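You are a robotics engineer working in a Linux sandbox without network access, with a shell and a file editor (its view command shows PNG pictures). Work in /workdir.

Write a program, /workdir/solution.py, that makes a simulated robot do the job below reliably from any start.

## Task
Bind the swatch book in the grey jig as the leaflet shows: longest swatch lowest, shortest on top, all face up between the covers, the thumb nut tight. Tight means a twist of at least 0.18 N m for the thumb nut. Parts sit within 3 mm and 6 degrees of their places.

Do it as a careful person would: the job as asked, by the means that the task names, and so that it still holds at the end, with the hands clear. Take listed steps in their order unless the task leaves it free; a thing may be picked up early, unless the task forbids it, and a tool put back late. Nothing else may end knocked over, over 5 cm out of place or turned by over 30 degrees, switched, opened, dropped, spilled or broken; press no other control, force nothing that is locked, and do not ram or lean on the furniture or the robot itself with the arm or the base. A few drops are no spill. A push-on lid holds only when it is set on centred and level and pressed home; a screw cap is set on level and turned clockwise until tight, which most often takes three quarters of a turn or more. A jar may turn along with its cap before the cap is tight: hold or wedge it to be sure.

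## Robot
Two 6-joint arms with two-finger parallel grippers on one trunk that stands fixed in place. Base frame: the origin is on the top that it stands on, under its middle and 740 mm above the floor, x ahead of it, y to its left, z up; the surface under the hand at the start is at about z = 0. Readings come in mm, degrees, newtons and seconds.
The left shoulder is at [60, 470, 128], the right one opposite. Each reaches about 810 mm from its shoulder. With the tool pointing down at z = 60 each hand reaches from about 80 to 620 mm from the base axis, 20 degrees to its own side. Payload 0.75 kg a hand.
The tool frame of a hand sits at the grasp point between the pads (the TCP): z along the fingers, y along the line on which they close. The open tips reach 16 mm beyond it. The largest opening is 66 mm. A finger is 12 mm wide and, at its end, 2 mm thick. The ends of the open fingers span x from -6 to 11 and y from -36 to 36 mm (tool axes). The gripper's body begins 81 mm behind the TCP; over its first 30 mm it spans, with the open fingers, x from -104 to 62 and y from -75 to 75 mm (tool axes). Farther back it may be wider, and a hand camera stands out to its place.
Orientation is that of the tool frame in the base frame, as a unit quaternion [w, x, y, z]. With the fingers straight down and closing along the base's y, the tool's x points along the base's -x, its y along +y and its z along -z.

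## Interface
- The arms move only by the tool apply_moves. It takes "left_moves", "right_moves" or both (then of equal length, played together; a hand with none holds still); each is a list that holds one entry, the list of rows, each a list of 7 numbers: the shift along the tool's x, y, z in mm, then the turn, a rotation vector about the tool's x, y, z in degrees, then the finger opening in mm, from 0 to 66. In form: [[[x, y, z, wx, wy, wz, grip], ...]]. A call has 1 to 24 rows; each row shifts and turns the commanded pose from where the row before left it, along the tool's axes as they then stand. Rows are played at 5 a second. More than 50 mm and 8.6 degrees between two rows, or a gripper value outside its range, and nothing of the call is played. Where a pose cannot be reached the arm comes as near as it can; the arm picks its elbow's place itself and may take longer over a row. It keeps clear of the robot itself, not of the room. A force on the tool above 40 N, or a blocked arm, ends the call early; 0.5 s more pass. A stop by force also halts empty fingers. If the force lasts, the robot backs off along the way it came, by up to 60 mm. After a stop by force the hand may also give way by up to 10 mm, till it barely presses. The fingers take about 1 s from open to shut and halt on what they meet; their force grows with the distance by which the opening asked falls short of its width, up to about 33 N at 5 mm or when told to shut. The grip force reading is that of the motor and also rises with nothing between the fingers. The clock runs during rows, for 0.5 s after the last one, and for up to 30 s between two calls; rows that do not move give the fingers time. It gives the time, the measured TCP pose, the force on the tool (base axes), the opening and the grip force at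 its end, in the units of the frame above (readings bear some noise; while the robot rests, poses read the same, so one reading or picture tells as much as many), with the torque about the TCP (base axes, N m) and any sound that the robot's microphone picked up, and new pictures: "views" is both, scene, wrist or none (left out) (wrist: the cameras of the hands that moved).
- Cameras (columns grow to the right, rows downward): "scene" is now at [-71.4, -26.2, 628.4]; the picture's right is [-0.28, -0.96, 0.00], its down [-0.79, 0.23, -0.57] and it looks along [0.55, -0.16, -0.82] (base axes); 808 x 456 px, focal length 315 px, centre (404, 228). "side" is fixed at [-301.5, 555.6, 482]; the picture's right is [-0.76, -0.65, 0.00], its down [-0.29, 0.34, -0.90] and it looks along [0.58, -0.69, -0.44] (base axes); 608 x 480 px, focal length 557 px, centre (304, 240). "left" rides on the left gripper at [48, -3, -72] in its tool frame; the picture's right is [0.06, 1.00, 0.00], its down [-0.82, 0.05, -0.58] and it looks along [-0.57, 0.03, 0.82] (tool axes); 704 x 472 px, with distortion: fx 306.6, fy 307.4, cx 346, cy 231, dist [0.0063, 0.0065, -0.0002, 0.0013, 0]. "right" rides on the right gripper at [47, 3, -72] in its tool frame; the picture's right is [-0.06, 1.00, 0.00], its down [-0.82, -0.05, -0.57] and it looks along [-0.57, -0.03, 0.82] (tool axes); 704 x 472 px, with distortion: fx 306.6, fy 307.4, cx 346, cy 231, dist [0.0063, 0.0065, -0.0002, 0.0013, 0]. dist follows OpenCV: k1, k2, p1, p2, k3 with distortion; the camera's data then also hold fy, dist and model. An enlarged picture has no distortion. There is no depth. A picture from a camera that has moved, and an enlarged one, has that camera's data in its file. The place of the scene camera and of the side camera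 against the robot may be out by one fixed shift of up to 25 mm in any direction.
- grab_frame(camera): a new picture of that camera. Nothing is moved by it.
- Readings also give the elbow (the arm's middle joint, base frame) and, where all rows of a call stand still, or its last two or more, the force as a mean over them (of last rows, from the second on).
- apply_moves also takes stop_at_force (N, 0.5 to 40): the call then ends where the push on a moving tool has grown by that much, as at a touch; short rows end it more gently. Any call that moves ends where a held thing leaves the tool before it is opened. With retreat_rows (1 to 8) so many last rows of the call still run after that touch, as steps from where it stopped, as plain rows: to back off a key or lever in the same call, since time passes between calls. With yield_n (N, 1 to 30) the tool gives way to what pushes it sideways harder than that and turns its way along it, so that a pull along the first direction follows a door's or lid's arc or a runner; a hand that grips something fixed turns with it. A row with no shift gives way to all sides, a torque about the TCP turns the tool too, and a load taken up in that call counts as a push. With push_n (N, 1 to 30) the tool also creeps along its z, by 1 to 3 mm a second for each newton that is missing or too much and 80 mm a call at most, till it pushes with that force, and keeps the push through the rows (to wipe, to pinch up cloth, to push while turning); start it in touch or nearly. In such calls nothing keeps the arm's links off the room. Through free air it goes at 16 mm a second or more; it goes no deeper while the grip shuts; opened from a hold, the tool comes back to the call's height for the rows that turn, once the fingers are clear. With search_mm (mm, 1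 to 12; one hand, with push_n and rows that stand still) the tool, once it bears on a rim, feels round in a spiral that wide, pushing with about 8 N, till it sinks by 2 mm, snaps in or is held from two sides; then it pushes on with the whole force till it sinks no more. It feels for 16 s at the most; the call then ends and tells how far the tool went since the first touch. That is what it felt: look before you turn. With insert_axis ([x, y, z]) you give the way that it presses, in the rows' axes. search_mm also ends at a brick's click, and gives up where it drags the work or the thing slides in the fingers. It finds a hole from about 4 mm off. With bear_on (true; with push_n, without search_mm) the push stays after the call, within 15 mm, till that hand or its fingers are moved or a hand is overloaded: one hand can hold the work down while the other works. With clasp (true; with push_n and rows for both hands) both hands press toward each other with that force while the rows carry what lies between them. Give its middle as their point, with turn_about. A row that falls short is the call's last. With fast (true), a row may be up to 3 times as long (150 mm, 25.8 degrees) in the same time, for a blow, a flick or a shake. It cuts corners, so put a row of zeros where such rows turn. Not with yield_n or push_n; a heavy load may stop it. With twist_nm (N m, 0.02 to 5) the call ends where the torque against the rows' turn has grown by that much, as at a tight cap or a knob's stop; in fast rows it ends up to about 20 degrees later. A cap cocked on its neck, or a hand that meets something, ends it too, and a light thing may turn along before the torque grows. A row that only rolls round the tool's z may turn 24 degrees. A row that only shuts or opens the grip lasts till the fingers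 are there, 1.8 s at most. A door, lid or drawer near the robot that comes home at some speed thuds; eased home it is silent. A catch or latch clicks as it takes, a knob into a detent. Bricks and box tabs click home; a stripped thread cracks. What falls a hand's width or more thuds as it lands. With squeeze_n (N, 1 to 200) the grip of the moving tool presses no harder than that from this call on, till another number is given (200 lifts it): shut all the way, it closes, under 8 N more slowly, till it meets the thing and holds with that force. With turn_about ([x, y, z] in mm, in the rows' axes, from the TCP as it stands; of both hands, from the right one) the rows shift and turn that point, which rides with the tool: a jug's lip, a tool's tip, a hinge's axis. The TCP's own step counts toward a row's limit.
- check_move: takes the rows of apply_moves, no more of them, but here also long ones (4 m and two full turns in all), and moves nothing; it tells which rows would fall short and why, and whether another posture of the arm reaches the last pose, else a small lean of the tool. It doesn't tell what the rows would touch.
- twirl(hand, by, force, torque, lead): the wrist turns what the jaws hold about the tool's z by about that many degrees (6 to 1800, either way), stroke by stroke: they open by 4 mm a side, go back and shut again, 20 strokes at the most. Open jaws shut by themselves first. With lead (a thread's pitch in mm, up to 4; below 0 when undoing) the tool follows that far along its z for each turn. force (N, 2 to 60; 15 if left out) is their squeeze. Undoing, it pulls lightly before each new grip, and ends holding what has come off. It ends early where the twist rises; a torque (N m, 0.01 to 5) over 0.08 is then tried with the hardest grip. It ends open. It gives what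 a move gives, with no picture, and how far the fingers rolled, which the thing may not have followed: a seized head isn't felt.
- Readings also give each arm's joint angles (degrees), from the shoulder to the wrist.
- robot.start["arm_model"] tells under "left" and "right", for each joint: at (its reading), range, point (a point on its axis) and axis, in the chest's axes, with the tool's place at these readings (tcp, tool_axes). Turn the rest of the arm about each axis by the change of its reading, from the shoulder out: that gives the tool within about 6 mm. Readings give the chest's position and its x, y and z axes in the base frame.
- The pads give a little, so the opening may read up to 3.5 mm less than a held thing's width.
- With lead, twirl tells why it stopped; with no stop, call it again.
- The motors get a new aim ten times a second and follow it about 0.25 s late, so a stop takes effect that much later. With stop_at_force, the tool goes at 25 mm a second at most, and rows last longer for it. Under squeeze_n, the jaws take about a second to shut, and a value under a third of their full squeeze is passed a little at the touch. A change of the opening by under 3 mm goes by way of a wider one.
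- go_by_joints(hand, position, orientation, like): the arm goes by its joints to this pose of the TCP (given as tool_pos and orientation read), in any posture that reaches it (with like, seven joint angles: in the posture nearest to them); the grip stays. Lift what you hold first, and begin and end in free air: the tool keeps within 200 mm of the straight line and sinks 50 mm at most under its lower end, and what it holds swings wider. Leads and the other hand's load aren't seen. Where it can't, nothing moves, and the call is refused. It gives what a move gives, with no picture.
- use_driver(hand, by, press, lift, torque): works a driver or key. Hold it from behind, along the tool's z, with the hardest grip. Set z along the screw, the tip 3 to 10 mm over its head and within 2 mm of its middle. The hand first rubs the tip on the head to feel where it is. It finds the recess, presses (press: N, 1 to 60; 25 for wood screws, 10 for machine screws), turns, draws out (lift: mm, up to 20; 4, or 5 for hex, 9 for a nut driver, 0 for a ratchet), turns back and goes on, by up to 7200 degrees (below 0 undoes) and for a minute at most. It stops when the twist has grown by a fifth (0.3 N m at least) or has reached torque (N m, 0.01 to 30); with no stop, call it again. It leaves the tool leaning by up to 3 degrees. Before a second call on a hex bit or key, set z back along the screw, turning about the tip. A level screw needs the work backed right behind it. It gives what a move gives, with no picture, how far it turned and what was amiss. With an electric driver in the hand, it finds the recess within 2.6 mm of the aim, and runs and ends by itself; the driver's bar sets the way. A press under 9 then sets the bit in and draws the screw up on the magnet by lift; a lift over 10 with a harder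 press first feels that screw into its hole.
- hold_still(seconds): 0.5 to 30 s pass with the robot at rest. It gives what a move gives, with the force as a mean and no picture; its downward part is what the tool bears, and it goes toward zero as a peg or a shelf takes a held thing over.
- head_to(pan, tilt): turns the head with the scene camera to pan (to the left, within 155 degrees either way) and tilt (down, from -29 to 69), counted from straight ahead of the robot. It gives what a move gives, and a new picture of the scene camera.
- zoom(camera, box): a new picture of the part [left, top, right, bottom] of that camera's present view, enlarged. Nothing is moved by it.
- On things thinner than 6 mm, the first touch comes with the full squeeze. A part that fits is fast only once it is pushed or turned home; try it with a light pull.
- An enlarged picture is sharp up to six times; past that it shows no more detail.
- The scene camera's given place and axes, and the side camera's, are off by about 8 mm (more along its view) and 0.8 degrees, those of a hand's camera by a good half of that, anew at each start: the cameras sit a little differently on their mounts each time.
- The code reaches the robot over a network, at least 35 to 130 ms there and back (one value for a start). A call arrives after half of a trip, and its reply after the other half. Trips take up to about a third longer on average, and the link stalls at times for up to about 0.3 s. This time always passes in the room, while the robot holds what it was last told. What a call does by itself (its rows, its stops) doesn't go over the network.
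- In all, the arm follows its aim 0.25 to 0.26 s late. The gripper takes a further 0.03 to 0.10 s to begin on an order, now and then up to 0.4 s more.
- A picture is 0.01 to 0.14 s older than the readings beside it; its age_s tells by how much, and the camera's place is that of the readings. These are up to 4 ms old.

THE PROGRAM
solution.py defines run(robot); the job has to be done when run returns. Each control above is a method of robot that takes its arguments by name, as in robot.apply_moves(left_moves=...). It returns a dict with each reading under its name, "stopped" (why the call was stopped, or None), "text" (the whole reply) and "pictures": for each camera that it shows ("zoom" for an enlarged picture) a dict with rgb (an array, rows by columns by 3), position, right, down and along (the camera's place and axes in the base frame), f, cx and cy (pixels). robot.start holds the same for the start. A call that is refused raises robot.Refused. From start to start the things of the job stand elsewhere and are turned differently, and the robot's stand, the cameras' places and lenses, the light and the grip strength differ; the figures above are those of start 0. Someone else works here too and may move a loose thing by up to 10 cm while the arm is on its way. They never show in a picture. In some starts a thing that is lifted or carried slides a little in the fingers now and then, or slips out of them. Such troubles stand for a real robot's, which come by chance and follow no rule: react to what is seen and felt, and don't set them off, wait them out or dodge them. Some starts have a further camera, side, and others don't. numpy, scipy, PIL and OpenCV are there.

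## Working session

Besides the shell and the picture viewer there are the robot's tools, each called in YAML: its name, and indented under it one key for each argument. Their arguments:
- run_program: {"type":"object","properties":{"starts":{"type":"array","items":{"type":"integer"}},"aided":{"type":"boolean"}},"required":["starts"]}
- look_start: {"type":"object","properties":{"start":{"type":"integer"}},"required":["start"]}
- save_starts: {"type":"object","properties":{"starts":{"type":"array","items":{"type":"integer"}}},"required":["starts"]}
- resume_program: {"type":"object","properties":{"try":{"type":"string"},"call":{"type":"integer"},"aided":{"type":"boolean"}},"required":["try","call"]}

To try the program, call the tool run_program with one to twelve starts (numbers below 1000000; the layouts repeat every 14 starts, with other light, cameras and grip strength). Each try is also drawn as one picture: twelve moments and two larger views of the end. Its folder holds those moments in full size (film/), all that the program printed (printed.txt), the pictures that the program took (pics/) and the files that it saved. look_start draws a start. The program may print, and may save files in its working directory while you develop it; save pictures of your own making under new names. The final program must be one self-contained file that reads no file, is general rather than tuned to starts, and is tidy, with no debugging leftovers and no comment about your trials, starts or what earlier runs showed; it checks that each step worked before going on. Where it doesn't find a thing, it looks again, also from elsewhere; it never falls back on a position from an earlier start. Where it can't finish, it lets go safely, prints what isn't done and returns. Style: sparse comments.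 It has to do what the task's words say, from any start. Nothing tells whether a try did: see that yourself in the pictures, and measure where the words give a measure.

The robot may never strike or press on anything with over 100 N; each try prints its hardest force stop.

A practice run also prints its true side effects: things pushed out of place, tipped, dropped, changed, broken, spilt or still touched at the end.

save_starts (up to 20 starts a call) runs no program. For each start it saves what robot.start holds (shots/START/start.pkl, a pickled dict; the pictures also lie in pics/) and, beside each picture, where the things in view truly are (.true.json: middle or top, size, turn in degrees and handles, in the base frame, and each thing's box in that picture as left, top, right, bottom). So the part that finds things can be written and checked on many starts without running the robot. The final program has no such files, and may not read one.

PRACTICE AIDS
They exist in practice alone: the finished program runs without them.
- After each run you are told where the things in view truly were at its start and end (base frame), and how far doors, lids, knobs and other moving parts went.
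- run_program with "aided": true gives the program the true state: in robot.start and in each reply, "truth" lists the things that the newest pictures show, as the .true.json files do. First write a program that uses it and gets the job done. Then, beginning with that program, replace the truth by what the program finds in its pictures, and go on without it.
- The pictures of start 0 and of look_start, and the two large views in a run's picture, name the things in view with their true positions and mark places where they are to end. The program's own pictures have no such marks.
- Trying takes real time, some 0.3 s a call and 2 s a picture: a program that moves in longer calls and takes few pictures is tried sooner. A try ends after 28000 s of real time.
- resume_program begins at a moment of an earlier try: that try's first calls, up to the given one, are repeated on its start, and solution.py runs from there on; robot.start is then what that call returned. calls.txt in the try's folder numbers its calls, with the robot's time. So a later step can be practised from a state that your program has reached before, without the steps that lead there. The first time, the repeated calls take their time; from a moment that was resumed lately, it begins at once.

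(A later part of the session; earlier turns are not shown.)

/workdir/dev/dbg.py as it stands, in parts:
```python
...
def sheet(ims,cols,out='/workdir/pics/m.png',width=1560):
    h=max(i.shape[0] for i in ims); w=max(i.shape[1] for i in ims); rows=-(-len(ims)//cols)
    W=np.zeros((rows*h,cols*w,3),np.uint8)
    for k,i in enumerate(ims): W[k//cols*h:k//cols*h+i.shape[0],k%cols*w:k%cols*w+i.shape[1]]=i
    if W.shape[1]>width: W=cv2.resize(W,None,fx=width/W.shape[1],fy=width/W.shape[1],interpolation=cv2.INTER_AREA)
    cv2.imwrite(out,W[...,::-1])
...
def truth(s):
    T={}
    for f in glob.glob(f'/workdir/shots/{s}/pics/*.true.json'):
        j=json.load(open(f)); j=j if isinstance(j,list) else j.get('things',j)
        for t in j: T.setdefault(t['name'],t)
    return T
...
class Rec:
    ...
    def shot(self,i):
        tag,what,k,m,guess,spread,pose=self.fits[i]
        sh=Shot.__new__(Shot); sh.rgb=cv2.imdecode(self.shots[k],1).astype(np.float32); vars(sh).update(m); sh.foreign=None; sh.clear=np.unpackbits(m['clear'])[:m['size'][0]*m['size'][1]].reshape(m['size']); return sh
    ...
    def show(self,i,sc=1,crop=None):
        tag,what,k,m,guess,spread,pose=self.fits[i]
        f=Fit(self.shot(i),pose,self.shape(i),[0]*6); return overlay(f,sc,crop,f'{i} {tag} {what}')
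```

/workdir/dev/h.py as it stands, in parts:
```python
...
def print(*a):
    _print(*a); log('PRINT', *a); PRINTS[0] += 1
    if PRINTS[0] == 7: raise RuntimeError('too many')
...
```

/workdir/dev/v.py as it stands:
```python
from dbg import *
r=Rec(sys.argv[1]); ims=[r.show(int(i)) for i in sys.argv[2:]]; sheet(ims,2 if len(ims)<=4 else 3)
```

View /workdir/pics/m.png

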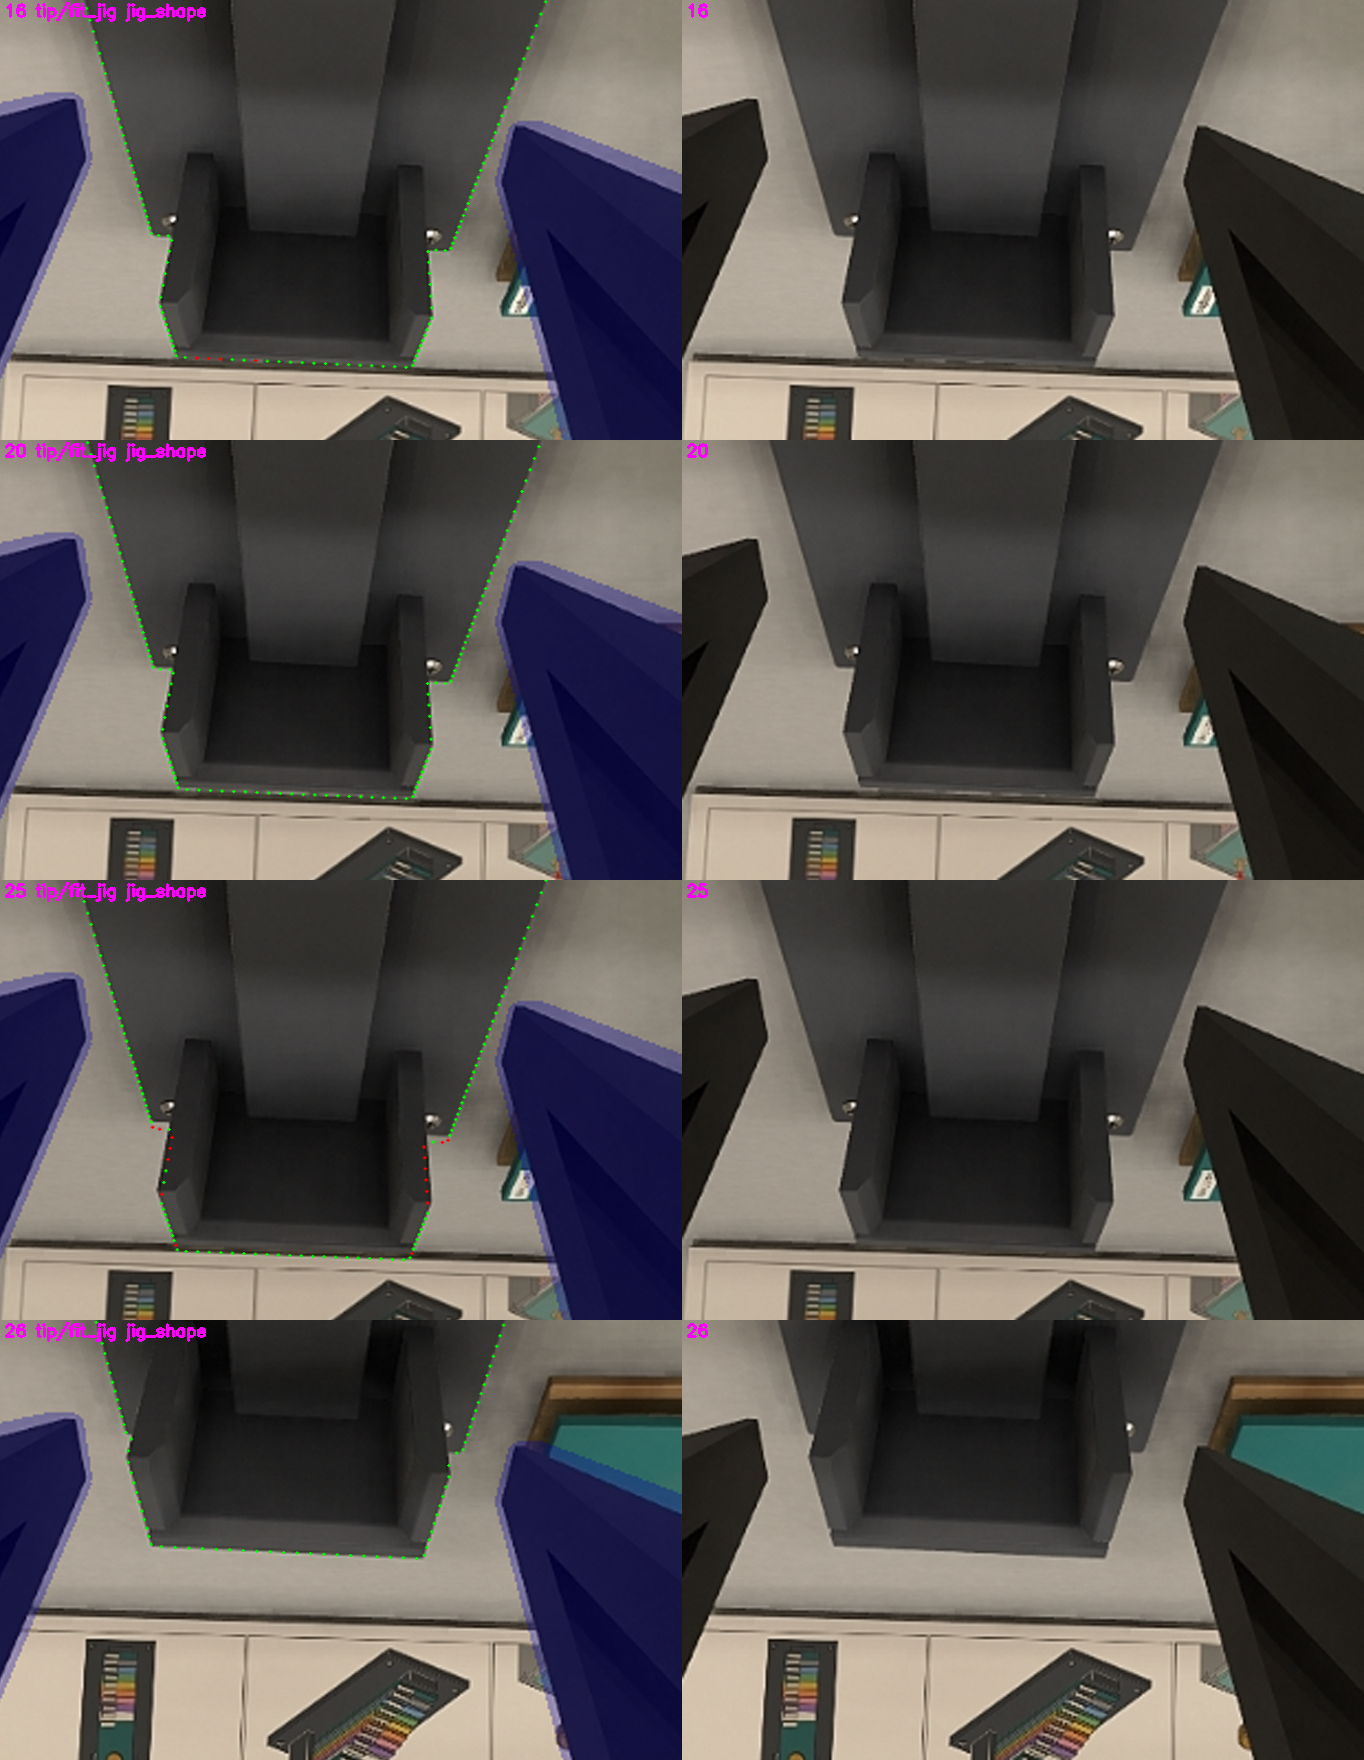

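```bash
cd /workdir/runs; for s in 3 4 9; do echo == $s; awk '/^add \[.thumb/{f=1} f' 029_start$s/log.txt | grep -v -E "^(recover|survey)" | head -${N:-26} | cut -c1-230; done
```

```text
== 3
add ['thumb nut'] call 476 t 630
way_for ['thumb nut'] call 476 t 630
   way right (0, True)
  #154 add/look_for thumb nut [ 483.8 -252.1   15.5   -0.    -0.   -64.1] d [-0.  -0.   0.1  0.   0.   0.1] sup [0.69, 0.95]
seize ['right', 'thumb nut'] call 478 t 636
  #155 add/seize thumb nut [ 483.9 -253.8   16.2   -0.     0.   -64.4] d [-0.1  0.   0.3  0.   0.  -0. ] sup [0.79, 0.88]
    sink add/seize True -0.5,2.6,7.5 -0.0,1.2,2.9 -0.2,0.2,0.9 rot [ 0.   0.4 -0.2] F [-0.7, 0.3, 1.8] elbow 80
  #156 add/seize thumb nut [ 484.1 -254.9   16.5    0.     0.   -64.4] d [-0.2  0.   0.4  0.   0.   0.2] sup [0.8, 0.76]
    sink add/seize True -1.0,1.0,10.6 0.1,-0.1,5.0 0.0,0.1,2.3 -0.0,0.5,0.5 rot [-0.1  0.4 -0.1] F [-0.1, 1.0, 1.4] elbow 81
hover ['right'] call 489 t 651
  #157 hover/see_held thumb nut [332.1  -9.1  91.8  -0.2  -0.    4.4] d [-0.   0.   0.   0.   0.   0.5] sup [0.76, 0.86]
  #158 update_jig/fit_jig jig_shape [373.7  -8.6   5.3   0.    0.   -1.1] d [-3.6  1.5  3.3  0.   0.  -0.2] sup [0.98, 1.0]
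  #159 hover/see_post tip_shape [375.3  -8.1  80.3   0.    0.   -1.1] d [ 1.2  0.9 -0.   0.   0.   0. ] sup [0.69]
  #160 hover/see_held thumb nut [374.2  -9.1 113.3  -0.2  -0.    4.1] d [ 0.  -0.   0.   0.   0.   0.3] sup [0.62, 0.77]
    sink put_in/hover True -0.2,0.1,14.1 0.6,0.2,3.3 -0.8,-0.5,2.6 0.3,0.5,0.4 rot [-0.1  0.2  0.3] F [5.8, 8.3, 0.1] elbow 32
    sink add/put_in False 0.3,0.5,11.4 0.3,-0.7,4.8 0.4,-0.6,5.1 -0.4,-1.2,3.3 -0.4,-1.1,3.2 0.2,-0.1,3.2 0.3,-1.4,3.5 rot [0.5 0.5 0.2] F [0.5, 0.9, -1.0] elbow 37
  #161 put_in/see_held thumb nut [375.  -10.5  92.1   0.6   0.4   4.2] d [ 0.1 -0.  -0.2  0.   0.   0.1] sup [0.65, 0.72]
screw ['right'] call 507 t 670
  TWIST 0.1 [[-0.02, 0.05, 0.06]]
take_hold ['right'] call 508 t 672
  #162 screw/take_hold thumb nut [ 374.8  -10.7   94.5    0.     0.  -151.4] d [-0.4 -0.   0.6 -0.  -0.  -0.5] sup [0.33, 0.34]
  #163 screw/take_hold thumb nut [ 366.7  -16.1   80.9   -0.     0.  -151.2] d [ 0.1  0.2 -0.4  0.   0.  -1.6] sup [0.51, 0.34]
TROUBLE in take_hold the thumb nut is not where it was
TROUBLE in screw the thumb nut is not where it was
PRINT Trying again: the thumb nut is not where it was
screw ['right'] call 513 t 680
== 4
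add ['thumb nut'] call 680 t 903
way_for ['thumb nut'] call 680 t 903
   way right (0, True)
  #202 add/look_for thumb nut [ 467.8 -335.6   17.8    0.     0.   -70.3] d [-0.2 -0.   0.4  0.  -0.   0.3] sup [0.78, 0.98]
seize ['right', 'thumb nut'] call 682 t 910
  #203 add/seize thumb nut [ 468.1 -334.5   16.6    0.     0.   -70.3] d [ 0.1  0.  -0.1  0.  -0.   0.3] sup [0.76, 0.94]
    sink add/seize True 0.5,0.7,7.5 -0.4,0.1,3.4 -0.4,0.1,0.6 rot [-0.1 -0.   0.2] F [0.3, 1.2, 1.4] elbow 99
  #204 add/seize thumb nut [ 467.8 -333.5   16.1   -0.    -0.   -70.1] d [-0.  -0.   0.1  0.  -0.  -0. ] sup [0.9, 0.84]
    sink add/seize True -0.2,-1.8,10.8 1.1,0.0,5.4 -0.1,-0.5,2.5 -0.6,-0.7,1.3 -0.7,-0.7,0.1 -1.1,0.1,-1.2 -0.5,-0.5,-2.1 rot [0.2 0.  0. ] F [-1.7, -0.2, 1.7] elbow 100
hover ['right'] call 697 t 930
  #205 hover/see_held thumb nut [323.8 -46.1  91.6   0.4   0.2  -2.3] d [ 0.  -0.  -0.1  0.  -0.   0.4] sup [0.93, 0.85]
  #206 update_jig/fit_jig jig_shape [373.1 -46.    0.9  -0.1  -0.1  -2. ] d [ 1.7  1.7 -0.2 -0.1 -0.1 -0. ] sup [1.0, 1.0]
  #207 hover/see_post tip_shape [374.1 -45.3  75.9  -0.1  -0.1  -2. ] d [ 0.7  0.7  0.  -0.   0.  -0. ] sup [0.86]
  #208 hover/see_held thumb nut [373.4 -44.  107.   -0.5   0.1  -2.3] d [-0.1  0.   0.2  0.  -0.  -0.2] sup [0.98, 0.75]
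    sink put_in/hover True -0.7,1.2,12.1 -0.5,1.0,5.8 1.1,0.2,4.0 -0.5,0.8,0.8 0.4,-0.7,-0.3 0.4,-0.6,-1.7 0.4,-0.7,-1.9 rot [-0.8 -0.1  0. ] F [1.3, 1.3, 0.4] elbow 61
    sink add/put_in False 0.4,-0.7,9.1 0.7,-0.2,8.1 1.7,0.2,7.3 2.2,0.5,6.9 2.6,0.5,7.2 rot [ 0.6 -0.1 -0.2] F [0.6, 2.2, 5.2] elbow 62
  #209 put_in/see_held thumb nut [378.7 -44.9  87.8   0.5  -0.2  -1.8] d [ 0.2  0.  -0.3  0.   0.   0.2] sup [0.38, 0.51]
screw ['right'] call 717 t 951
  TWIST 0.1 [[-0.03, 0.1, 0.08]]
take_hold ['right'] call 718 t 956
  #210 screw/take_hold thumb nut [ 379.9  -51.4   92.5    0.    -0.  -160. ] d [ 0.   0.2 -0.3 -0.   0.  -0.9] sup [0.3, 0.24]
  #211 screw/take_hold thumb nut [ 390.   -45.6   82.8    0.    -0.  -145.4] d [ 0.1  0.  -0.2  0.   0.   0.5] sup [0.35, 0.29]
TROUBLE in take_hold the thumb nut is not where it was
TROUBLE in screw the thumb nut is not where it was
PRINT Trying again: the thumb nut is not where it was
screw ['right'] call 724 t 965
== 9
add ['thumb nut'] call 600 t 788
way_for ['thumb nut'] call 600 t 788
   way right (0, False)
  #183 add/look_for thumb nut [ 497.4 -224.2   14.8   -0.     0.   -74.4] d [ 0.  -0.   0.   0.   0.   0.1] sup [0.96, 0.95]
seize ['right', 'thumb nut'] call 603 t 800
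  #184 add/seize thumb nut [ 496.5 -225.3   15.6   -0.    -0.   -74.3] d [-0.1  0.   0.3  0.   0.  -0.3] sup [0.97, 0.98]
    sink add/seize True -0.3,1.2,7.6 -0.4,0.3,2.5 -0.3,-0.2,0.7 rot [-0.1  0.   0.1] F [0.9, 0.0, 2.1] elbow 75
  #185 add/seize thumb nut [ 496.6 -225.6   15.7    0.    -0.   -74.3] d [-0.  -0.   0.1  0.   0.   0. ] sup [0.95, 0.98]
    sink add/seize True -0.7,0.0,10.4 -0.1,0.2,5.7 0.7,0.6,3.7 0.3,0.3,0.8 rot [-0.  -0.2  0.1] F [1.7, 0.2, 2.5] elbow 76
set_aside ['right'] call 614 t 815
  #186 set_aside/see_held thumb nut [ 495.6 -226.8   97.8   -0.6    0.1  -73.9] d [ 0.  -0.  -0.   0.   0.  -0.6] sup [0.99, 0.96]
    sink add/set_aside True 1.5,-0.4,21.6 0.6,-0.0,12.1 0.5,0.3,5.5 -1.1,-0.4,2.1 0.4,-0.5,0.6 rot [ 0.  -0.2  0.3] F [-0.4, 0.1, 2.3] elbow 107
   SPOT [100. -90.  15.   0.   0. -20.]
way_for ['thumb nut'] call 625 t 833
   way left (0, True)
  #187 add/look_for thumb nut [102.6 -83.9  18.   -0.    0.  -66.8] d [-0.2 -0.   0.5 -0.  -0.  -0.3] sup [0.65, 1.0]
seize ['left', 'thumb nut'] call 628 t 844
  #188 add/seize thumb nut [102.1 -83.   17.9   0.   -0.  -67. ] d [ 0.  -0.   0.  -0.  -0.  -0.3] sup [0.96, 0.97]
    sink add/seize True -0.5,-0.5,6.9 0.5,0.5,3.5 -1.1,0.9,0.0 rot [-0.1 -0.  -0. ] F [-0.8, 5.0, 0.4] elbow 54
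  #189 add/seize thumb nut [102.  -82.5  18.    0.   -0.  -67. ] d [-0.  -0.   0.1 -0.  -0.  -0.2] sup [1.0, 0.96]
    sink add/seize True 0.2,1.3,10.0 -0.8,-1.8,7.8 0.5,-0.6,2.4 0.6,-0.7,2.2 -1.2,-0.1,-0.8 0.2,0.7,-2.2 rot [ 0.1 -0.1  0.1] F [0.3, -1.9, 1.9] elbow 55
hover ['left'] call 641 t 860
  #190 hover/see_held thumb nut [330.4  46.4  92.3  -0.2  -0.3  -8.4] d [-0.   0.   0.  -0.  -0.   0.3] sup [0.92, 0.97]
  #191 update_jig/fit_jig jig_shape [375.9  47.4   0.6   0.1  -0.   -1.3] d [-0.1  2.3 -0.7  0.1 -0.  -0.1] sup [1.0, 1.0]
  #192 hover/see_post tip_shape [371.1  45.3  75.5   0.1  -0.   -1.3] d [-4.6 -1.8 -0.  -0.   0.   0. ] sup [0.65]
  #193 hover/see_held thumb nut [375.6  46.8 109.4   0.1  -0.1  -7.9] d [-0.   0.   0.  -0.  -0.  -0.4] sup [0.97, 0.97]
```

```bash
cd /workdir/runs; awk '/^add \[.thumb/{f=1} f' 029_start9/log.txt | sed -n 27,40p | cut -c1-230; for r in 028_start0 029_start5 029_start6 029_start7 029_start13; do echo == $r; awk '/^add \[.thumb/{f=1} f' $r/log.txt | grep -E "update_jig|put_in|thread|FEEL|NUT|TWIST" | grep -v "put_in/hover" | awk '/pinch|finish/{exit} 1' | cut -c1-250 | awk '/NUT|TWIST/{sub(/in tool.*/,""); printf "%s;", $0; next} {print}' | sed 's/  */ /g' | cut -c1-1100; echo; done
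```

```text
    sink put_in/hover True -0.0,0.0,14.8 1.0,-1.5,8.7 0.1,-0.1,1.3 0.2,-0.1,1.1 0.3,0.0,0.9 rot [ 0.2  0.1 -0.1] F [0.0, -0.1, 0.5] elbow 58
    sink add/put_in False 0.3,0.0,11.9 0.7,-1.0,7.8 0.6,-1.0,7.7 1.4,-1.0,6.0 1.4,-0.8,5.9 1.6,-1.1,6.2 rot [-0.4 -0.3  0.1] F [0.3, -0.5, 3.4] elbow 60
  #194 put_in/see_held thumb nut [379.5  45.3  87.4  -0.4  -0.3   7.1] d [ 0.1 -0.1 -0.2  0.   0.  -0.2] sup [0.46, 0.57]
screw ['left'] call 659 t 878
  TWIST 0.1 [[-0.14, 0.01, 0.08]]
take_hold ['left'] call 660 t 881
  #195 screw/take_hold thumb nut [381.7  47.5  89.4   0.    0.  104.1] d [ 0.1  0.1 -0.1  0.  -0.   0.1] sup [0.24, 0.25]
  #196 screw/take_hold thumb nut [381.4  58.2  73.9   0.    0.  100.6] d [ 0.   0.3 -0.6  0.   0.  -0.5] sup [0.24, 0.16]
TROUBLE in take_hold the thumb nut is not where it was
TROUBLE in screw the thumb nut is not where it was
PRINT Trying again: the thumb nut is not where it was
recover [] call 664 t 886
screw ['left'] call 666 t 890
  #197 add/screw thumb nut [376.1  50.7  87.2   0.1  -0.   -2.6] d [-0.1  0.1  0.1  0.  -0.  -0.9] sup [0.2, 0.17]
== 028_start0
 #274 update_jig/fit_jig jig_shape [373.2 -88.7 1.6 -0. 0. 2.2] d [ 0.1 1.3 0.6 -0. 0. -0. ] sup [0.12, 1.0]
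 #275 update_jig/fit_jig jig_shape [374.5 -94. 0.7 -0. -0. 2.2] d [ 1.2 -4.1 -0.4 -0. -0. 0. ] sup [1.0, 1.0]
 sink thread/hover True 0.3,0.1,12.3 0.5,0.8,7.7 -0.2,-0.5,3.7 0.2,0.1,2.0 -0.1,-0.5,-0.9 rot [ 0.2 0.2 -0. ] F [0.5, 1.5, 2.1] elbow 75
 #278 thread/see_held thumb nut [372.4 -93.7 86.4 -0.9 -0.1 11. ] d [-0. -0. -0. -0. 0. 0.3] sup [0.97, 0.84]
 NUT [-1.2 -1.1 84.9] ; NUT [-1.3 -1.5 84. ] ; NUT [-1.1 -1.5 83.1] ; NUT [-1. -1.3 83. ] ; NUT [-1.3 -1.5 82.2] ; NUT [-2.8 -1.2 81.2] ; NUT [-3.7 -0.7 80.2] ; NUT [-3.7 -1.2 79.7] ; NUT [-4.4 -1.2 79.7] ; #291 update_jig/fit_jig jig_shape [374.1 -91.4 0.9 -0. -0.1 2.2] d [ 1. -1.3 -0.3 -0. -0.1 0. ] sup [1.0, 0.83]
 #292 update_jig/fit_jig jig_shape [374.2 -91.4 0.8 -0. -0. 2.2] d [ 1. -1.3 -0.3 -0. -0. -0. ] sup [1.0, 0.83]

== 029_start5
 #203 update_jig/fit_jig jig_shape [376.2 -43.3 -1.9 -0. -0. 2.7] d [ 0.5 -0.7 0.4 -0. -0. 0.2] sup [0.2, 1.0]
 #204 update_jig/fit_jig jig_shape [376.1 -47. -1.8 -0.1 0.2 2.5] d [ 0.4 -4.4 0.4 -0.1 0.2 0.1] sup [1.0, 1.0]
 sink add/put_in False 0.5,-0.1,11.4 0.4,-0.2,7.2 0.5,-0.1,7.1 0.9,-0.2,6.7 0.9,-0.3,6.7 rot [ 0.3 -0. -0.2] F [-0.8, 0.4, 5.9] elbow 60
 #207 put_in/see_held thumb nut [378.6 -45.7 88.1 0.2 0.1 7.1] d [-0.1 0. 0.2 -0. 0. 0.6] sup [0.98, 0.91]
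 FEEL ['the right tool went since the first touch: [-1.5, -1.6, -5.5]', 'stopped in row 6 (right hand): it sank and bears again, or is held from two sides; the commanded pose is now the measured one']
 #208 put_in/see_held thumb nut [376.9 -47.4 83.1 0.4 0. 7.2] d [-0. -0. 0.1 -0. 0. -0.3] sup [0.97, 0.91]
 TWIST 0.1 [[-0.02, -0.1, 0.09]]; NUT [-0.5 -1. 85.2] ; TWIST 0.1 [[-0.1, 0.04, 0.06]]; NUT [ 0. -1. 84.3] ; TWIST 0.1 [[-0.13, 0.02, 0.07]]; NUT [ 0.6 -1.3 83.4] ; TWIST 0.1 [[0.0, -0.07, 0.06]]; NUT [ 0.7 -0.9 82.5] ; TWIST 0.1 [[-0.12, 0.05, 0.1]]; NUT [ 0.6 -1.6 81.7] ; TWIST 0.1 [[0.12, -0.08, 0.08]]; NUT [ 0.7 -1.7 80.9] ; TWIST 0.1 [[-0.05, 0.14, 0.09]]; NUT [ 0.8 -1.7 79.9] ; TWIST 0.1 [[0.01, 0.02, -0.09]]; NUT [ 1. -1.2 79.3] ; TWIST 0.28 [[-0.09, 0.15, -0.1]]; NUT [ 0.2 -2. 79.6] ; TWIST 0.28 [[-0.1, 0.07, 0.3]]; NUT [ 0.4 -1.8 79.4] ; TWIST 0.26 [[-0.17, 0.17, -0.15]]; #223 update_jig/fit_jig jig_shape [376.2 -44.2 -2.5 -0.2 0.2 2.6] d [ 0.8 -1.7 -0.3 -0.2 0.2 0.1] sup [1.0, 0.85]
 #224 update_jig/fit_jig jig_shape [376.3 -44.2 -2.5 -0.2 0.2 2.6] d [ 0.8 -1.8 -0.3 -0.2 0.2 0.1] sup [1.0, 0.85]

== 029_start6
 #372 update_jig/fit_jig jig_shape [378.9 40.3 -1.7 -0. -0.2 -4.1] d [-1.1 0.4 -1.3 -0. -0.2 -0.6] sup [0.44, 1.0]
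 #373 update_jig/fit_jig jig_shape [378.3 47.1 -0.9 0.1 0.2 -3.5] d [-2.1 7.1 -0.5 0.1 0.2 0. ] sup [1.0, 1.0]
 sink add/put_in False 0.3,0.2,8.2 0.6,-0.7,8.3 1.0,-1.1,8.1 1.1,-1.2,8.1 rot [-0.3 -0.2 0.2] F [-1.0, 0.1, 5.1] elbow 58
 #376 put_in/see_held thumb nut [381.5 45.3 89.5 -0.2 -0. -9.1] d [ 0. 0. -0. -0. -0. -0.2] sup [0.98, 0.92]
 FEEL ['the left tool went since the first touch: [-2.7, 2.7, -5.8]', 'stopped in row 6 (left hand): it sank and bears again, or is held from two sides; the commanded pose is now the measured one']
 #377 put_in/see_held thumb nut [379. 47.9 83.7 -0.4 0. -9.2] d [ 0. -0. 0.1 0. 0. 0.5] sup [0.96, 0.78]
 TWIST 0.1 [[-0.05, 0.12, 0.08]]; NUT [-0.2 -0.4 85.3] ; TWIST 0.1 [[0.01, 0.07, 0.09]]; NUT [-2. -0.2 84.3] ; TWIST 0.1 [[0.01, -0.01, 0.09]]; NUT [-1.8 0.4 83.4] ; TWIST 0.1 [[-0.14, 0.14, 0.1]]; NUT [-1.6 -0.1 82.7] ; TWIST 0.1 [[0.1, 0.1, 0.06]]; NUT [-1. -0.4 81.7] ; TWIST 0.1 [[-0.02, 0.16, 0.1]]; NUT [-1.6 -0.3 81. ] ; TWIST 0.1 [[-0.11, 0.09, 0.08]]; NUT [-1.2 -0.1 80.1] ; TWIST 0.1 [[0.09, 0.1, -0.08]]; NUT [-1.6 0.5 79.7] ; TWIST 0.28 [[0.16, 0.06, -0.05]]; NUT [-1.8 0.6 79.5] ; TWIST 0.28 [[0.18, 0.11, -0.08]]; #391 update_jig/fit_jig jig_shape [378.6 42.1 -1.1 0.2 0.2 -4. ] d [-1.3 2.5 -0.7 0.2 0.2 -0.3] sup [1.0, 0.85]
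 #392 update_jig/fit_jig jig_shape [378.5 42.1 -1.1 0.2 0.2 -4. ] d [-1.3 2.5 -0.7 0.2 0.2 -0.3] sup [1.0, 0.85]

== 029_start7
 #176 update_jig/fit_jig jig_shape [326.6 -52. 0.8 0. 0.1 0.1] d [-0.8 0.6 -0.4 0. 0.1 0. ] sup [1.0, 1.0]
 sink add/put_in False 0.2,0.4,11.6 0.6,0.8,6.7 -0.5,-0.7,2.2 -0.5,-0.6,2.1 -0.4,-0.6,2.1 -0.3,-0.5,2.0 -0.1,-0.2,1.9 0.0,0.0,1.8 0.1,0.1,1.8 0.4,0.5,1.8 rot [-0.3 0.5 0.1] F [-5.0, -6.8, 2.9] elbow 71
 #179 put_in/see_held thumb nut [326.6 -51.8 86.4 -0.3 0.5 -4.9] d [ 0.1 0. -0.1 0. 0. -0.3] sup [1.0, 0.92]
 TWIST 0.1 [[0.04, -0.14, 0.14]]; NUT [-1.1 1.9 85. ] ; TWIST 0.1 [[0.07, -0.01, 0.08]]; NUT [-2.7 0.7 84. ] ; TWIST 0.1 [[0.03, 0.1, 0.09]]; NUT [-3.4 0.7 83.4] ; TWIST 0.1 [[-0.13, 0.05, 0.11]]; NUT [-3.5 0.6 82.5] ; TWIST 0.1 [[0.12, -0.12, 0.08]]; NUT [-3.1 0.6 81.5] ; TWIST 0.1 [[-0.12, 0.21, 0.12]]; NUT [-2.9 1.6 80.8] ; TWIST 0.1 [[0.09, 0.16, 0.05]]; NUT [-3.1 0.4 79.9] ; TWIST 0.1 [[-0.25, 0.14, -0.2]]; NUT [-2.4 0.7 79.2] ; TWIST 0.28 [[-0.21, 0.2, -0.18]]; NUT [-2. 0.9 79.3] ; TWIST 0.28 [[-0.11, 0.17, -0.14]]; #193 update_jig/fit_jig jig_shape [326.9 -52.1 0.9 0. -0. 0. ] d [-0.7 0.3 -0.5 0. -0. -0. ] sup [1.0, 0.8]
 #194 update_jig/fit_jig jig_shape [326.9 -52.1 0.9 0. -0. 0. ] d [-0.7 0.3 -0.5 0. -0. -0. ] sup [1.0, 0.8]

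== 029_start13
 #207 update_jig/fit_jig jig_shape [374.8 -45.8 0.3 -0.1 0.1 1.5] d [ 0.5 -2.4 -0.8 -0.1 0.1 0.1] sup [1.0, 1.0]
 sink add/put_in False -0.6,-0.7,9.8 1.8,1.4,7.1 1.7,1.1,7.1 1.7,1.3,7.0 1.9,1.5,7.0 rot [ 0.5 -0.1 -0.2] F [0.3, 2.3, 6.3] elbow 59
 #210 put_in/see_held thumb nut [378.7 -44.5 90. 0.5 0. -8.3] d [-0.1 -0. 0.2 -0. 0. -0.4] sup [0.67, 0.79]
 FEEL ['the right tool went since the first touch: [-4.0, -0.9, -5.4]', 'stopped in row 6 (right hand): it sank and bears again, or is held from two sides; the commanded pose is now the measured one']
 #211 put_in/see_held thumb nut [374.4 -45.3 85.8 0.5 -0. -8.9] d [-0. 0. 0.1 -0. -0. -0.2] sup [0.71, 0.67]
 TWIST 0.1 [[0.03, -0.2, 0.12]]; NUT [ 2.2 -0.6 85.4] ; TWIST 0.1 [[-0.03, 0.11, 0.11]]; NUT [ 1.5 -1.1 83.8] ; TWIST 0.1 [[-0.12, 0.13, 0.06]]; NUT [ 2. -0.5 83.4] ; TWIST 0.1 [[-0.06, 0.12, 0.07]]; NUT [ 1.7 -1.1 82.5] ; TWIST 0.1 [[-0.07, 0.07, 0.1]]; NUT [ 1.5 -0.8 81.3] ; TWIST 0.1 [[0.07, -0.04, 0.05]]; NUT [ 2.2 -1.3 80.6] ; TWIST 0.1 [[-0.06, 0.16, 0.06]]; NUT [ 1.4 -0.4 79.6] ; TWIST 0.1 [[0.03, -0.01, -0.11]]; NUT [ 1.3 -1.2 78.9] ; TWIST 0.28 [[-0.01, 0.05, 0.3]]; NUT [ 1.6 -1.1 79.1] ; TWIST 0.28 [[-0.07, -0.02, 0.0]]; NUT [ 1.4 -1.1 79.2] ; TWIST 0.26 [[-0.14, 0.16, -0.06]]; #226 update_jig/fit_jig jig_shape [375.2 -44.3 0.4 -0.1 0.1 1.6] d [ 0.7 -1.2 -0.6 -0.1 0.1 0.1] sup [1.0, 0.85]
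 #227 update_jig/fit_jig jig_shape [375.2 -44.3 0.4 -0.1 0.1 1.5] d [ 0.8 -1.2 -0.6 -0.1 0.1 0.1] sup [1.0, 0.85]
```

```bash
cd /workdir/dev; cat > t30.py <<'E'
from dbg import *
ims=[]
for run,idx in (('029_start3',(158,161,162)),('029_start4',(207,209,210))):
    r=Rec(run)
    for i in idx:
        sh=r.shot(i); im=r.show(i); ims.append(cv2.resize(im,(704,472)))
sheet(ims,3)
E
python3 t30.py
```

```text
(no output)
```

View /workdir/pics/m.png

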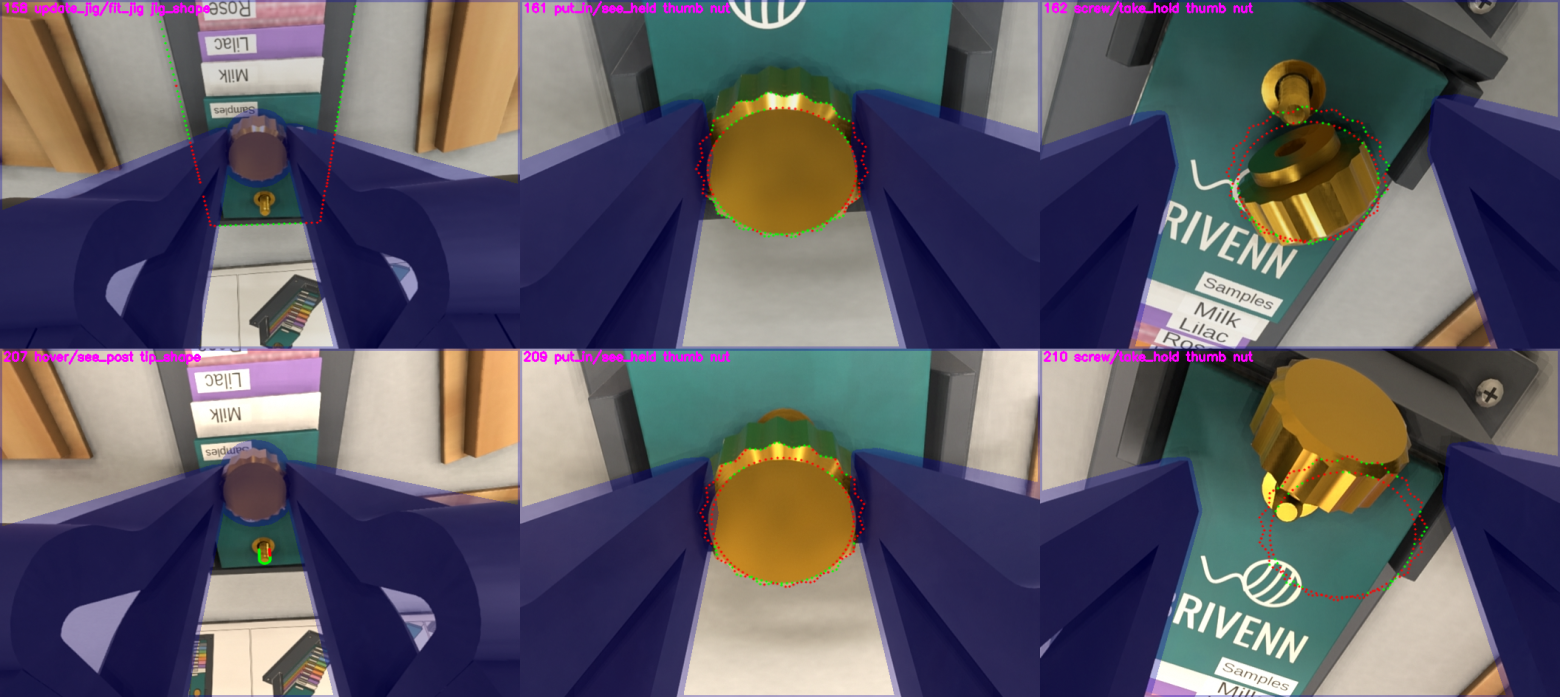

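```bash
cd /workdir/runs; awk '/^add \[.140/{f=1} f' 029_start11/log.txt | grep -v -E "^(recover|survey|TROUBLE|way_for)" | head -64 | cut -c1-220;  awk '/^add \[.front/{f=1} f' 029_start9/log.txt | grep -v -E "^(recover|survey|TROUBLE|way_for)" | head -17 | cut -c1-260
```

```text
add ['140 mm swatch'] call 335 t 444
   way right (20, True)
  #108 add/look_for 140 mm swatch [ 208.7 -370.    19.5    0.3    0.4  -23. ] d [-5.6 -3.7  0.3  0.2  0.4 -3. ] sup [1.0, 1.0, 1.0, 1.0]
seize ['right', '140 mm swatch'] call 338 t 454
  #109 add/seize 140 mm swatch [ 214.5 -374.4   21.    -0.1   -1.4  -24.6] d [ 6.3 -1.4  0.9  0.2 -1.4 -1.5] sup [1.0, 1.0, 0.0, 1.0]
    sink add/seize False -3.9,5.7,35.0 -3.9,5.6,34.9 -4.0,5.6,34.8 1.1,33.0,56.6 rot [5.6 0.1 2.6] F [-0.6, -1.5, -1.6] elbow 145
  #110 add/seize 140 mm swatch [ 210.9 -373.4   18.1    0.     0.3  -24.5] d [-2.4 -0.4 -1.7 -0.   0.3  0.1] sup [1.0, 1.0, 1.0]
    sink add/seize False 3.6,33.9,67.8 1.4,14.3,68.1 9.4,45.9,89.4 rot [ 6.1 -1.3  2. ] F [-1.9, -2.1, -1.3] elbow 141
PRINT Trying again: the fingers missed the 140 mm swatch
   way right (20, True)
  #111 add/look_for 140 mm swatch [ 206.8 -370.6   17.8   -0.1    1.4  -23.1] d [-6.2 -4.5 -1.4 -0.4  1.3 -3.1] sup [1.0, 1.0, 1.0, 1.0]
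seize ['right', '140 mm swatch'] call 366 t 492
  #112 add/seize 140 mm swatch [ 214.5 -373.5   19.9   -0.2   -1.   -24.3] d [ 5.7 -0.4  0.2  0.  -1.  -1.2] sup [1.0, 1.0, 0.0, 1.0]
    sink add/seize False -8.3,-8.2,57.4 -8.7,-7.9,57.2 -8.7,-7.4,56.7 -4.6,-8.4,60.1 rot [-1.2 -0.1  7.7] F [0.8, 0.5, -2.1] elbow 149
  #113 add/seize 140 mm swatch [ 213.1 -372.8   18.8    0.1   -0.   -24.4] d [-0.1  0.1 -0.2  0.1 -0.  -0.1] sup [1.0, 1.0, 0.0, 1.0]
    sink add/seize False -4.0,-8.1,70.3 -9.8,1.1,67.7 -9.7,0.9,67.8 -7.2,-1.4,69.1 rot [0.8 0.4 7.4] F [1.1, 0.6, -0.9] elbow 149
PRINT Trying again: the fingers missed the 140 mm swatch
   way right (20, True)
  #114 add/look_for 140 mm swatch [ 208.  -368.9   19.     0.3    1.   -23.2] d [-6.9 -2.1 -0.2  0.1  1.  -1.2] sup [1.0, 1.0, 0.0, 1.0]
seize ['right', '140 mm swatch'] call 399 t 542
  #115 add/seize 140 mm swatch [ 212.5 -373.    19.7   -0.    -0.6  -24. ] d [ 3.9 -1.9 -0.5  0.1 -0.6 -0.8] sup [1.0, 1.0, 1.0]
    sink add/seize False -15.2,3.0,50.1 -15.2,2.9,50.0 -15.3,2.9,49.9 -9.0,9.5,51.9 rot [5.4 4.1 3.5] F [0.4, -2.0, -1.1] elbow 149
  #116 add/seize 140 mm swatch [ 211.3 -372.7   18.2   -0.1   -0.   -24.1] d [-0.4 -0.  -0.8 -0.1 -0.  -0.1] sup [1.0, 1.0, 0.0, 1.0]
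    sink add/seize False -9.7,10.9,62.3 -16.6,12.0,61.1 -12.8,15.4,61.9 rot [6.5 4.6 3.6] F [-0.3, -2.1, -0.5] elbow 148
PRINT Trying again: the fingers missed the 140 mm swatch
   way right (20, True)
  #117 add/look_for 140 mm swatch [ 207.6 -368.8   18.6   -0.2    0.7  -23.2] d [-7.  -2.9 -0.6 -0.3  0.7 -3.2] sup [1.0, 1.0, 0.0, 1.0]
seize ['right', '140 mm swatch'] call 431 t 591
  #118 add/seize 140 mm swatch [ 213.7 -371.2   18.7    0.2   -1.1  -24.5] d [ 5.  -0.5 -0.7  0.4 -1.  -1.3] sup [1.0, 1.0, 0.0, 1.0]
    sink add/seize False 20.2,-18.1,48.4 26.6,-8.8,48.1 27.5,-9.8,47.1 15.3,-7.7,42.6 rot [ 5.9 -2.1 -3.7] F [0.6, -0.6, -2.5] elbow 152
  #119 add/seize 140 mm swatch [ 212.  -371.4   17.9   -0.     0.1  -24.6] d [-0.1 -0.3 -0.4 -0.   0.1 -0. ] sup [1.0, 1.0, 0.0, 1.0]
    sink add/seize False 15.8,-6.2,52.8 24.6,0.2,55.4 19.1,1.3,53.3 rot [ 8.2 -3.  -4.5] F [0.7, -0.8, -2.4] elbow 151
PRINT Trying again: the fingers missed the 140 mm swatch
   way left (0, True)
  #120 add/look_for 140 mm swatch [325.  380.6   6.   -1.2   6.8 -15.1] d [  5.3  -9.  -12.9  -1.8   6.6  -5.1] sup [0.62, 1.0, 1.0, 0.32]
seize ['left', '140 mm swatch'] call 467 t 650
  #121 add/seize 140 mm swatch [315.2 388.5  20.   -1.5   0.6 -14.4] d [-13.1   4.7  12.8   0.5  -6.2   0.6] sup [1.0, 1.0, 0.0, 1.0]
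    sink add/seize True 1.8,-0.2,6.0 -0.0,-0.5,4.3 0.2,-0.3,1.8 0.4,-0.0,0.8 rot [ 0.2 -0.1  0. ] F [0.0, -1.5, 2.5] elbow 140
  #122 add/seize 140 mm swatch [315.  389.   19.6   0.4  -0.2 -14.3] d [-0.6 -0.4 -0.7  0.4 -0.2  0.1] sup [1.0, 1.0, 0.0, 1.0]
    sink add/seize True 1.4,0.5,11.4 0.1,-1.3,6.1 -0.2,0.1,2.8 0.1,0.3,0.1 rot [-0.   0.6 -0.1] F [0.3, -0.4, 2.2] elbow 141
hover ['left'] call 479 t 666
  #123 hover/see_held 140 mm swatch [334.1  55.9  78.2   0.2  -0.3  -2.3] d [0.  0.5 1.2 0.1 0.  0.2] sup [0.98, 1.0, 0.0, 1.0]
  #124 update_jig/fit_jig jig_shape [379.3  53.7  -1.1  -0.    0.   -3. ] d [ 0.1  0.1  0.  -0.   0.  -0. ] sup [0.97, 1.0]
  #125 hover/see_post tip_shape [381.2  53.7  73.9  -0.    0.   -3. ] d [ 1.9  0.1  0.  -0.   0.  -0. ] sup [0.52]
  #126 hover/see_held 140 mm swatch [381.4  54.6  93.8  -0.1   0.2  -2.8] d [ 0.2 -0.1 -0.3 -0.1  0.3 -0. ] sup [0.98, 1.0, 0.0, 1.0]
    sink put_in/hover True 2.0,0.9,11.9 1.3,-0.9,7.1 -0.0,0.0,2.8 0.2,-0.1,0.7 rot [-0.1  0.9  0.1] F [-1.3, -0.2, 1.2] elbow 67
    sink add/put_in True 0.3,-0.1,11.7 0.1,0.4,7.0 0.1,0.3,4.0 -0.2,1.0,0.1 rot [0.1 0.9 0.1] F [-0.7, -0.4, 2.0] elbow 68
  #127 put_in/see_held 140 mm swatch [378.4  54.9  71.3  -0.1   0.4  -2.9] d [-0.5  0.   0.6 -0.  -0.5  0. ] sup [1.0, 1.0, 0.0, 1.0]
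lower ['left'] call 491 t 680
    sink settle/lower True -0.7,1.2,28.5 0.1,-0.1,23.3 -0.4,1.0,10.7 -0.2,0.6,7.9 0.2,0.7,3.3 0.1,0.8,2.2 0.2,0.7,0.8 rot [-0.7  0.1  0.3] F [0.6, 1.0, 6.6] elbow 72
  #128 lower/see_held 140 mm swatch [379.1  54.7  45.8  -0.5  -2.4  -2.6] d [ 0.   0.1  2.5  0.3 -2.5  0.2] sup [1.0, 0.89, 0.0, 0.75]
inspect ['left', '140 mm swatch'] call 499 t 688
  #129 see_jig/fit_jig jig_shape [379.5  53.7  -1.1  -0.   -0.   -3. ] d [ 0.1  0.1 -0.   0.  -0.   0. ] sup [0.99, 1.0]
  #130 settle/inspect 140 mm swatch [379.5  53.   41.8   0.1  -0.4  -2.2] d [ 0.1 -0.8  1.3  0.1 -0.3  0.8] sup [0.95, 0.89, 0.93]
  #131 inspect/see_post tip_shape [380.1  53.4  73.9  -0.    0.   -3. ] d [ 0.7 -0.3  0.  -0.   0.  -0. ] sup [0.68]
   IN JIG [ 0.1 -0.8 43.   0.1 -0.3  0.8] want z 41.68000000000001 post [0. 0.]
add ['128 mm swatch'] call 502 t 691
   way left (0, True)
  #132 add/look_for 128 mm swatch [291.2 358.7  25.4  -0.3  -0.3 -13.9] d [-24.3 -36.3   6.5  -0.3  -0.3  -3.9] sup [0.44, 0.74, 0.0, 0.07]
  #133 add/look_for 128 mm swatch [323.7 389.7 -31.3  -8.1   0.9 -14.4] d [  2.3  -0.2 -50.2  -8.2   0.2  -4.4] sup [1.0, 0.05, 0.63, 0.0]
PRINT Trying again: the 128 mm swatch is not where it was
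Traceback (most recent call last):
  File "solution.py", line 1228, in add
    pose = self.look_for(hand, part, place, len(missed) - 1)
add ['front cover'] call 503 t 659
   way left (20, True)
  #160 add/look_for front cover [457.  -31.5  20.3  -0.1  -0.3 -79.1] d [-2.4  1.1 -0.8  0.1 -0.2  0.9] sup [1.0, 1.0, 0.7, 1.0]
seize ['left', 'front cover'] call 505 t 666
  #161 add/seize front cover [455.2 -30.3  20.2   0.6   0.  -79.2] d [-1.  -1.4  0.2  0.4  0.4 -0.1] sup [1.0, 1.0, 1.0]
    sink add/seize False 3.6,0.9,11.7 4.6,0.0,9.6 5.5,0.8,7.6 5.5,0.5,7.2 5.3,0.1,6.8 6.2,0.6,6.0 rot [-3.3  1.4  0.8] F [3.4, -1.6, 3.7] elbow 63
  #162 add/seize front cover [454.6 -30.7  20.1   0.1   0.1 -79.2] d [-0.1 -0.3 -0.4  0.   0.1 -0.1] sup [1.0, 1.0, 1.0]
    sink add/seize False 7.3,0.3,16.3 6.6,0.2,14.9 6.3,-0.5,14.5 6.6,-0.4,14.3 rot [-5.   2.4  0.9] F [-0.8, 3.5, 3.2] elbow 63
PRINT Trying again: the fingers missed the front cover
   way left (20, True)
  #163 add/look_for front cover [476.4 -26.7  20.7   0.1   0.1 -82.8] d [-1.4 -0.9 -0.5 -0.   0.1  1.2] sup [1.0, 1.0, 1.0, 1.0]
seize ['left', 'front cover'] call 531 t 706
  #164 add/seize front cover [475.7 -25.8  20.2  -0.1  -0.1 -83.3] d [-1.2 -0.5 -0.6 -0.  -0.1 -0.5] sup [1.0, 1.0, 1.0]
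    sink add/seize True 0.1,0.2,5.8 -0.4,0.9,3.0 1.0,0.1,0.4 rot [-0.1 -0.1  0.4] F [1.5, -1.4, 1.7] elbow 55
  #165 add/seize front cover [475.5 -26.1  20.2   0.    0.1 -83.4] d [ 0.4 -0.3  0.  -0.   0.1 -0.1] sup [1.0, 1.0, 1.0]
    sink add/seize True 2.5,0.8,10.1 -0.4,-0.0,7.1 -0.4,-0.5,4.2 0.7,0.1,1.3 -0.4,-0.3,0.2 rot [-0.5  0.1 -0.1] F [0.5, -1.3, 1.6] elbow 56
hover ['left'] call 544 t 722
```

```bash
cd /workdir/dev; python3 - <<'E'
from dbg import *
T=truth(9); print([ (k,{a:b for a,b in v.items() if a!='box'}) for k,v in T.items()][:3])
E
grep -l check_move e*.py; grep -h -A6 "check_move" ../runs/*/printed.txt ../runs/*/calls.txt 2>/dev/null | head -40; python3 v.py 029_start9 160 161 162 163
```

```text
[('back cover', {'name': 'back cover', 'centre': [466.0, 265.0, 43.0], 'size': [54.0, 186.0, 55.0], 'yaw': 3.0, 'tilt': 0, 'foot_top_z': [16.0, 71.0]}), ('grey swatch', {'name': 'grey swatch', 'centre': [228.0, -143.0, 18.0], 'size': [54.0, 176.0, 4.0], 'yaw': -109.0, 'tilt': 0, 'foot_top_z': [16.0, 20.0]}), ('blue swatch', {'name': 'blue swatch', 'centre': [320.0, 344.0, 18.0], 'size': [54.0, 164.0, 4.0], 'yaw': -91.0, 'tilt': 0, 'foot_top_z': [16.0, 20.0]})]
```

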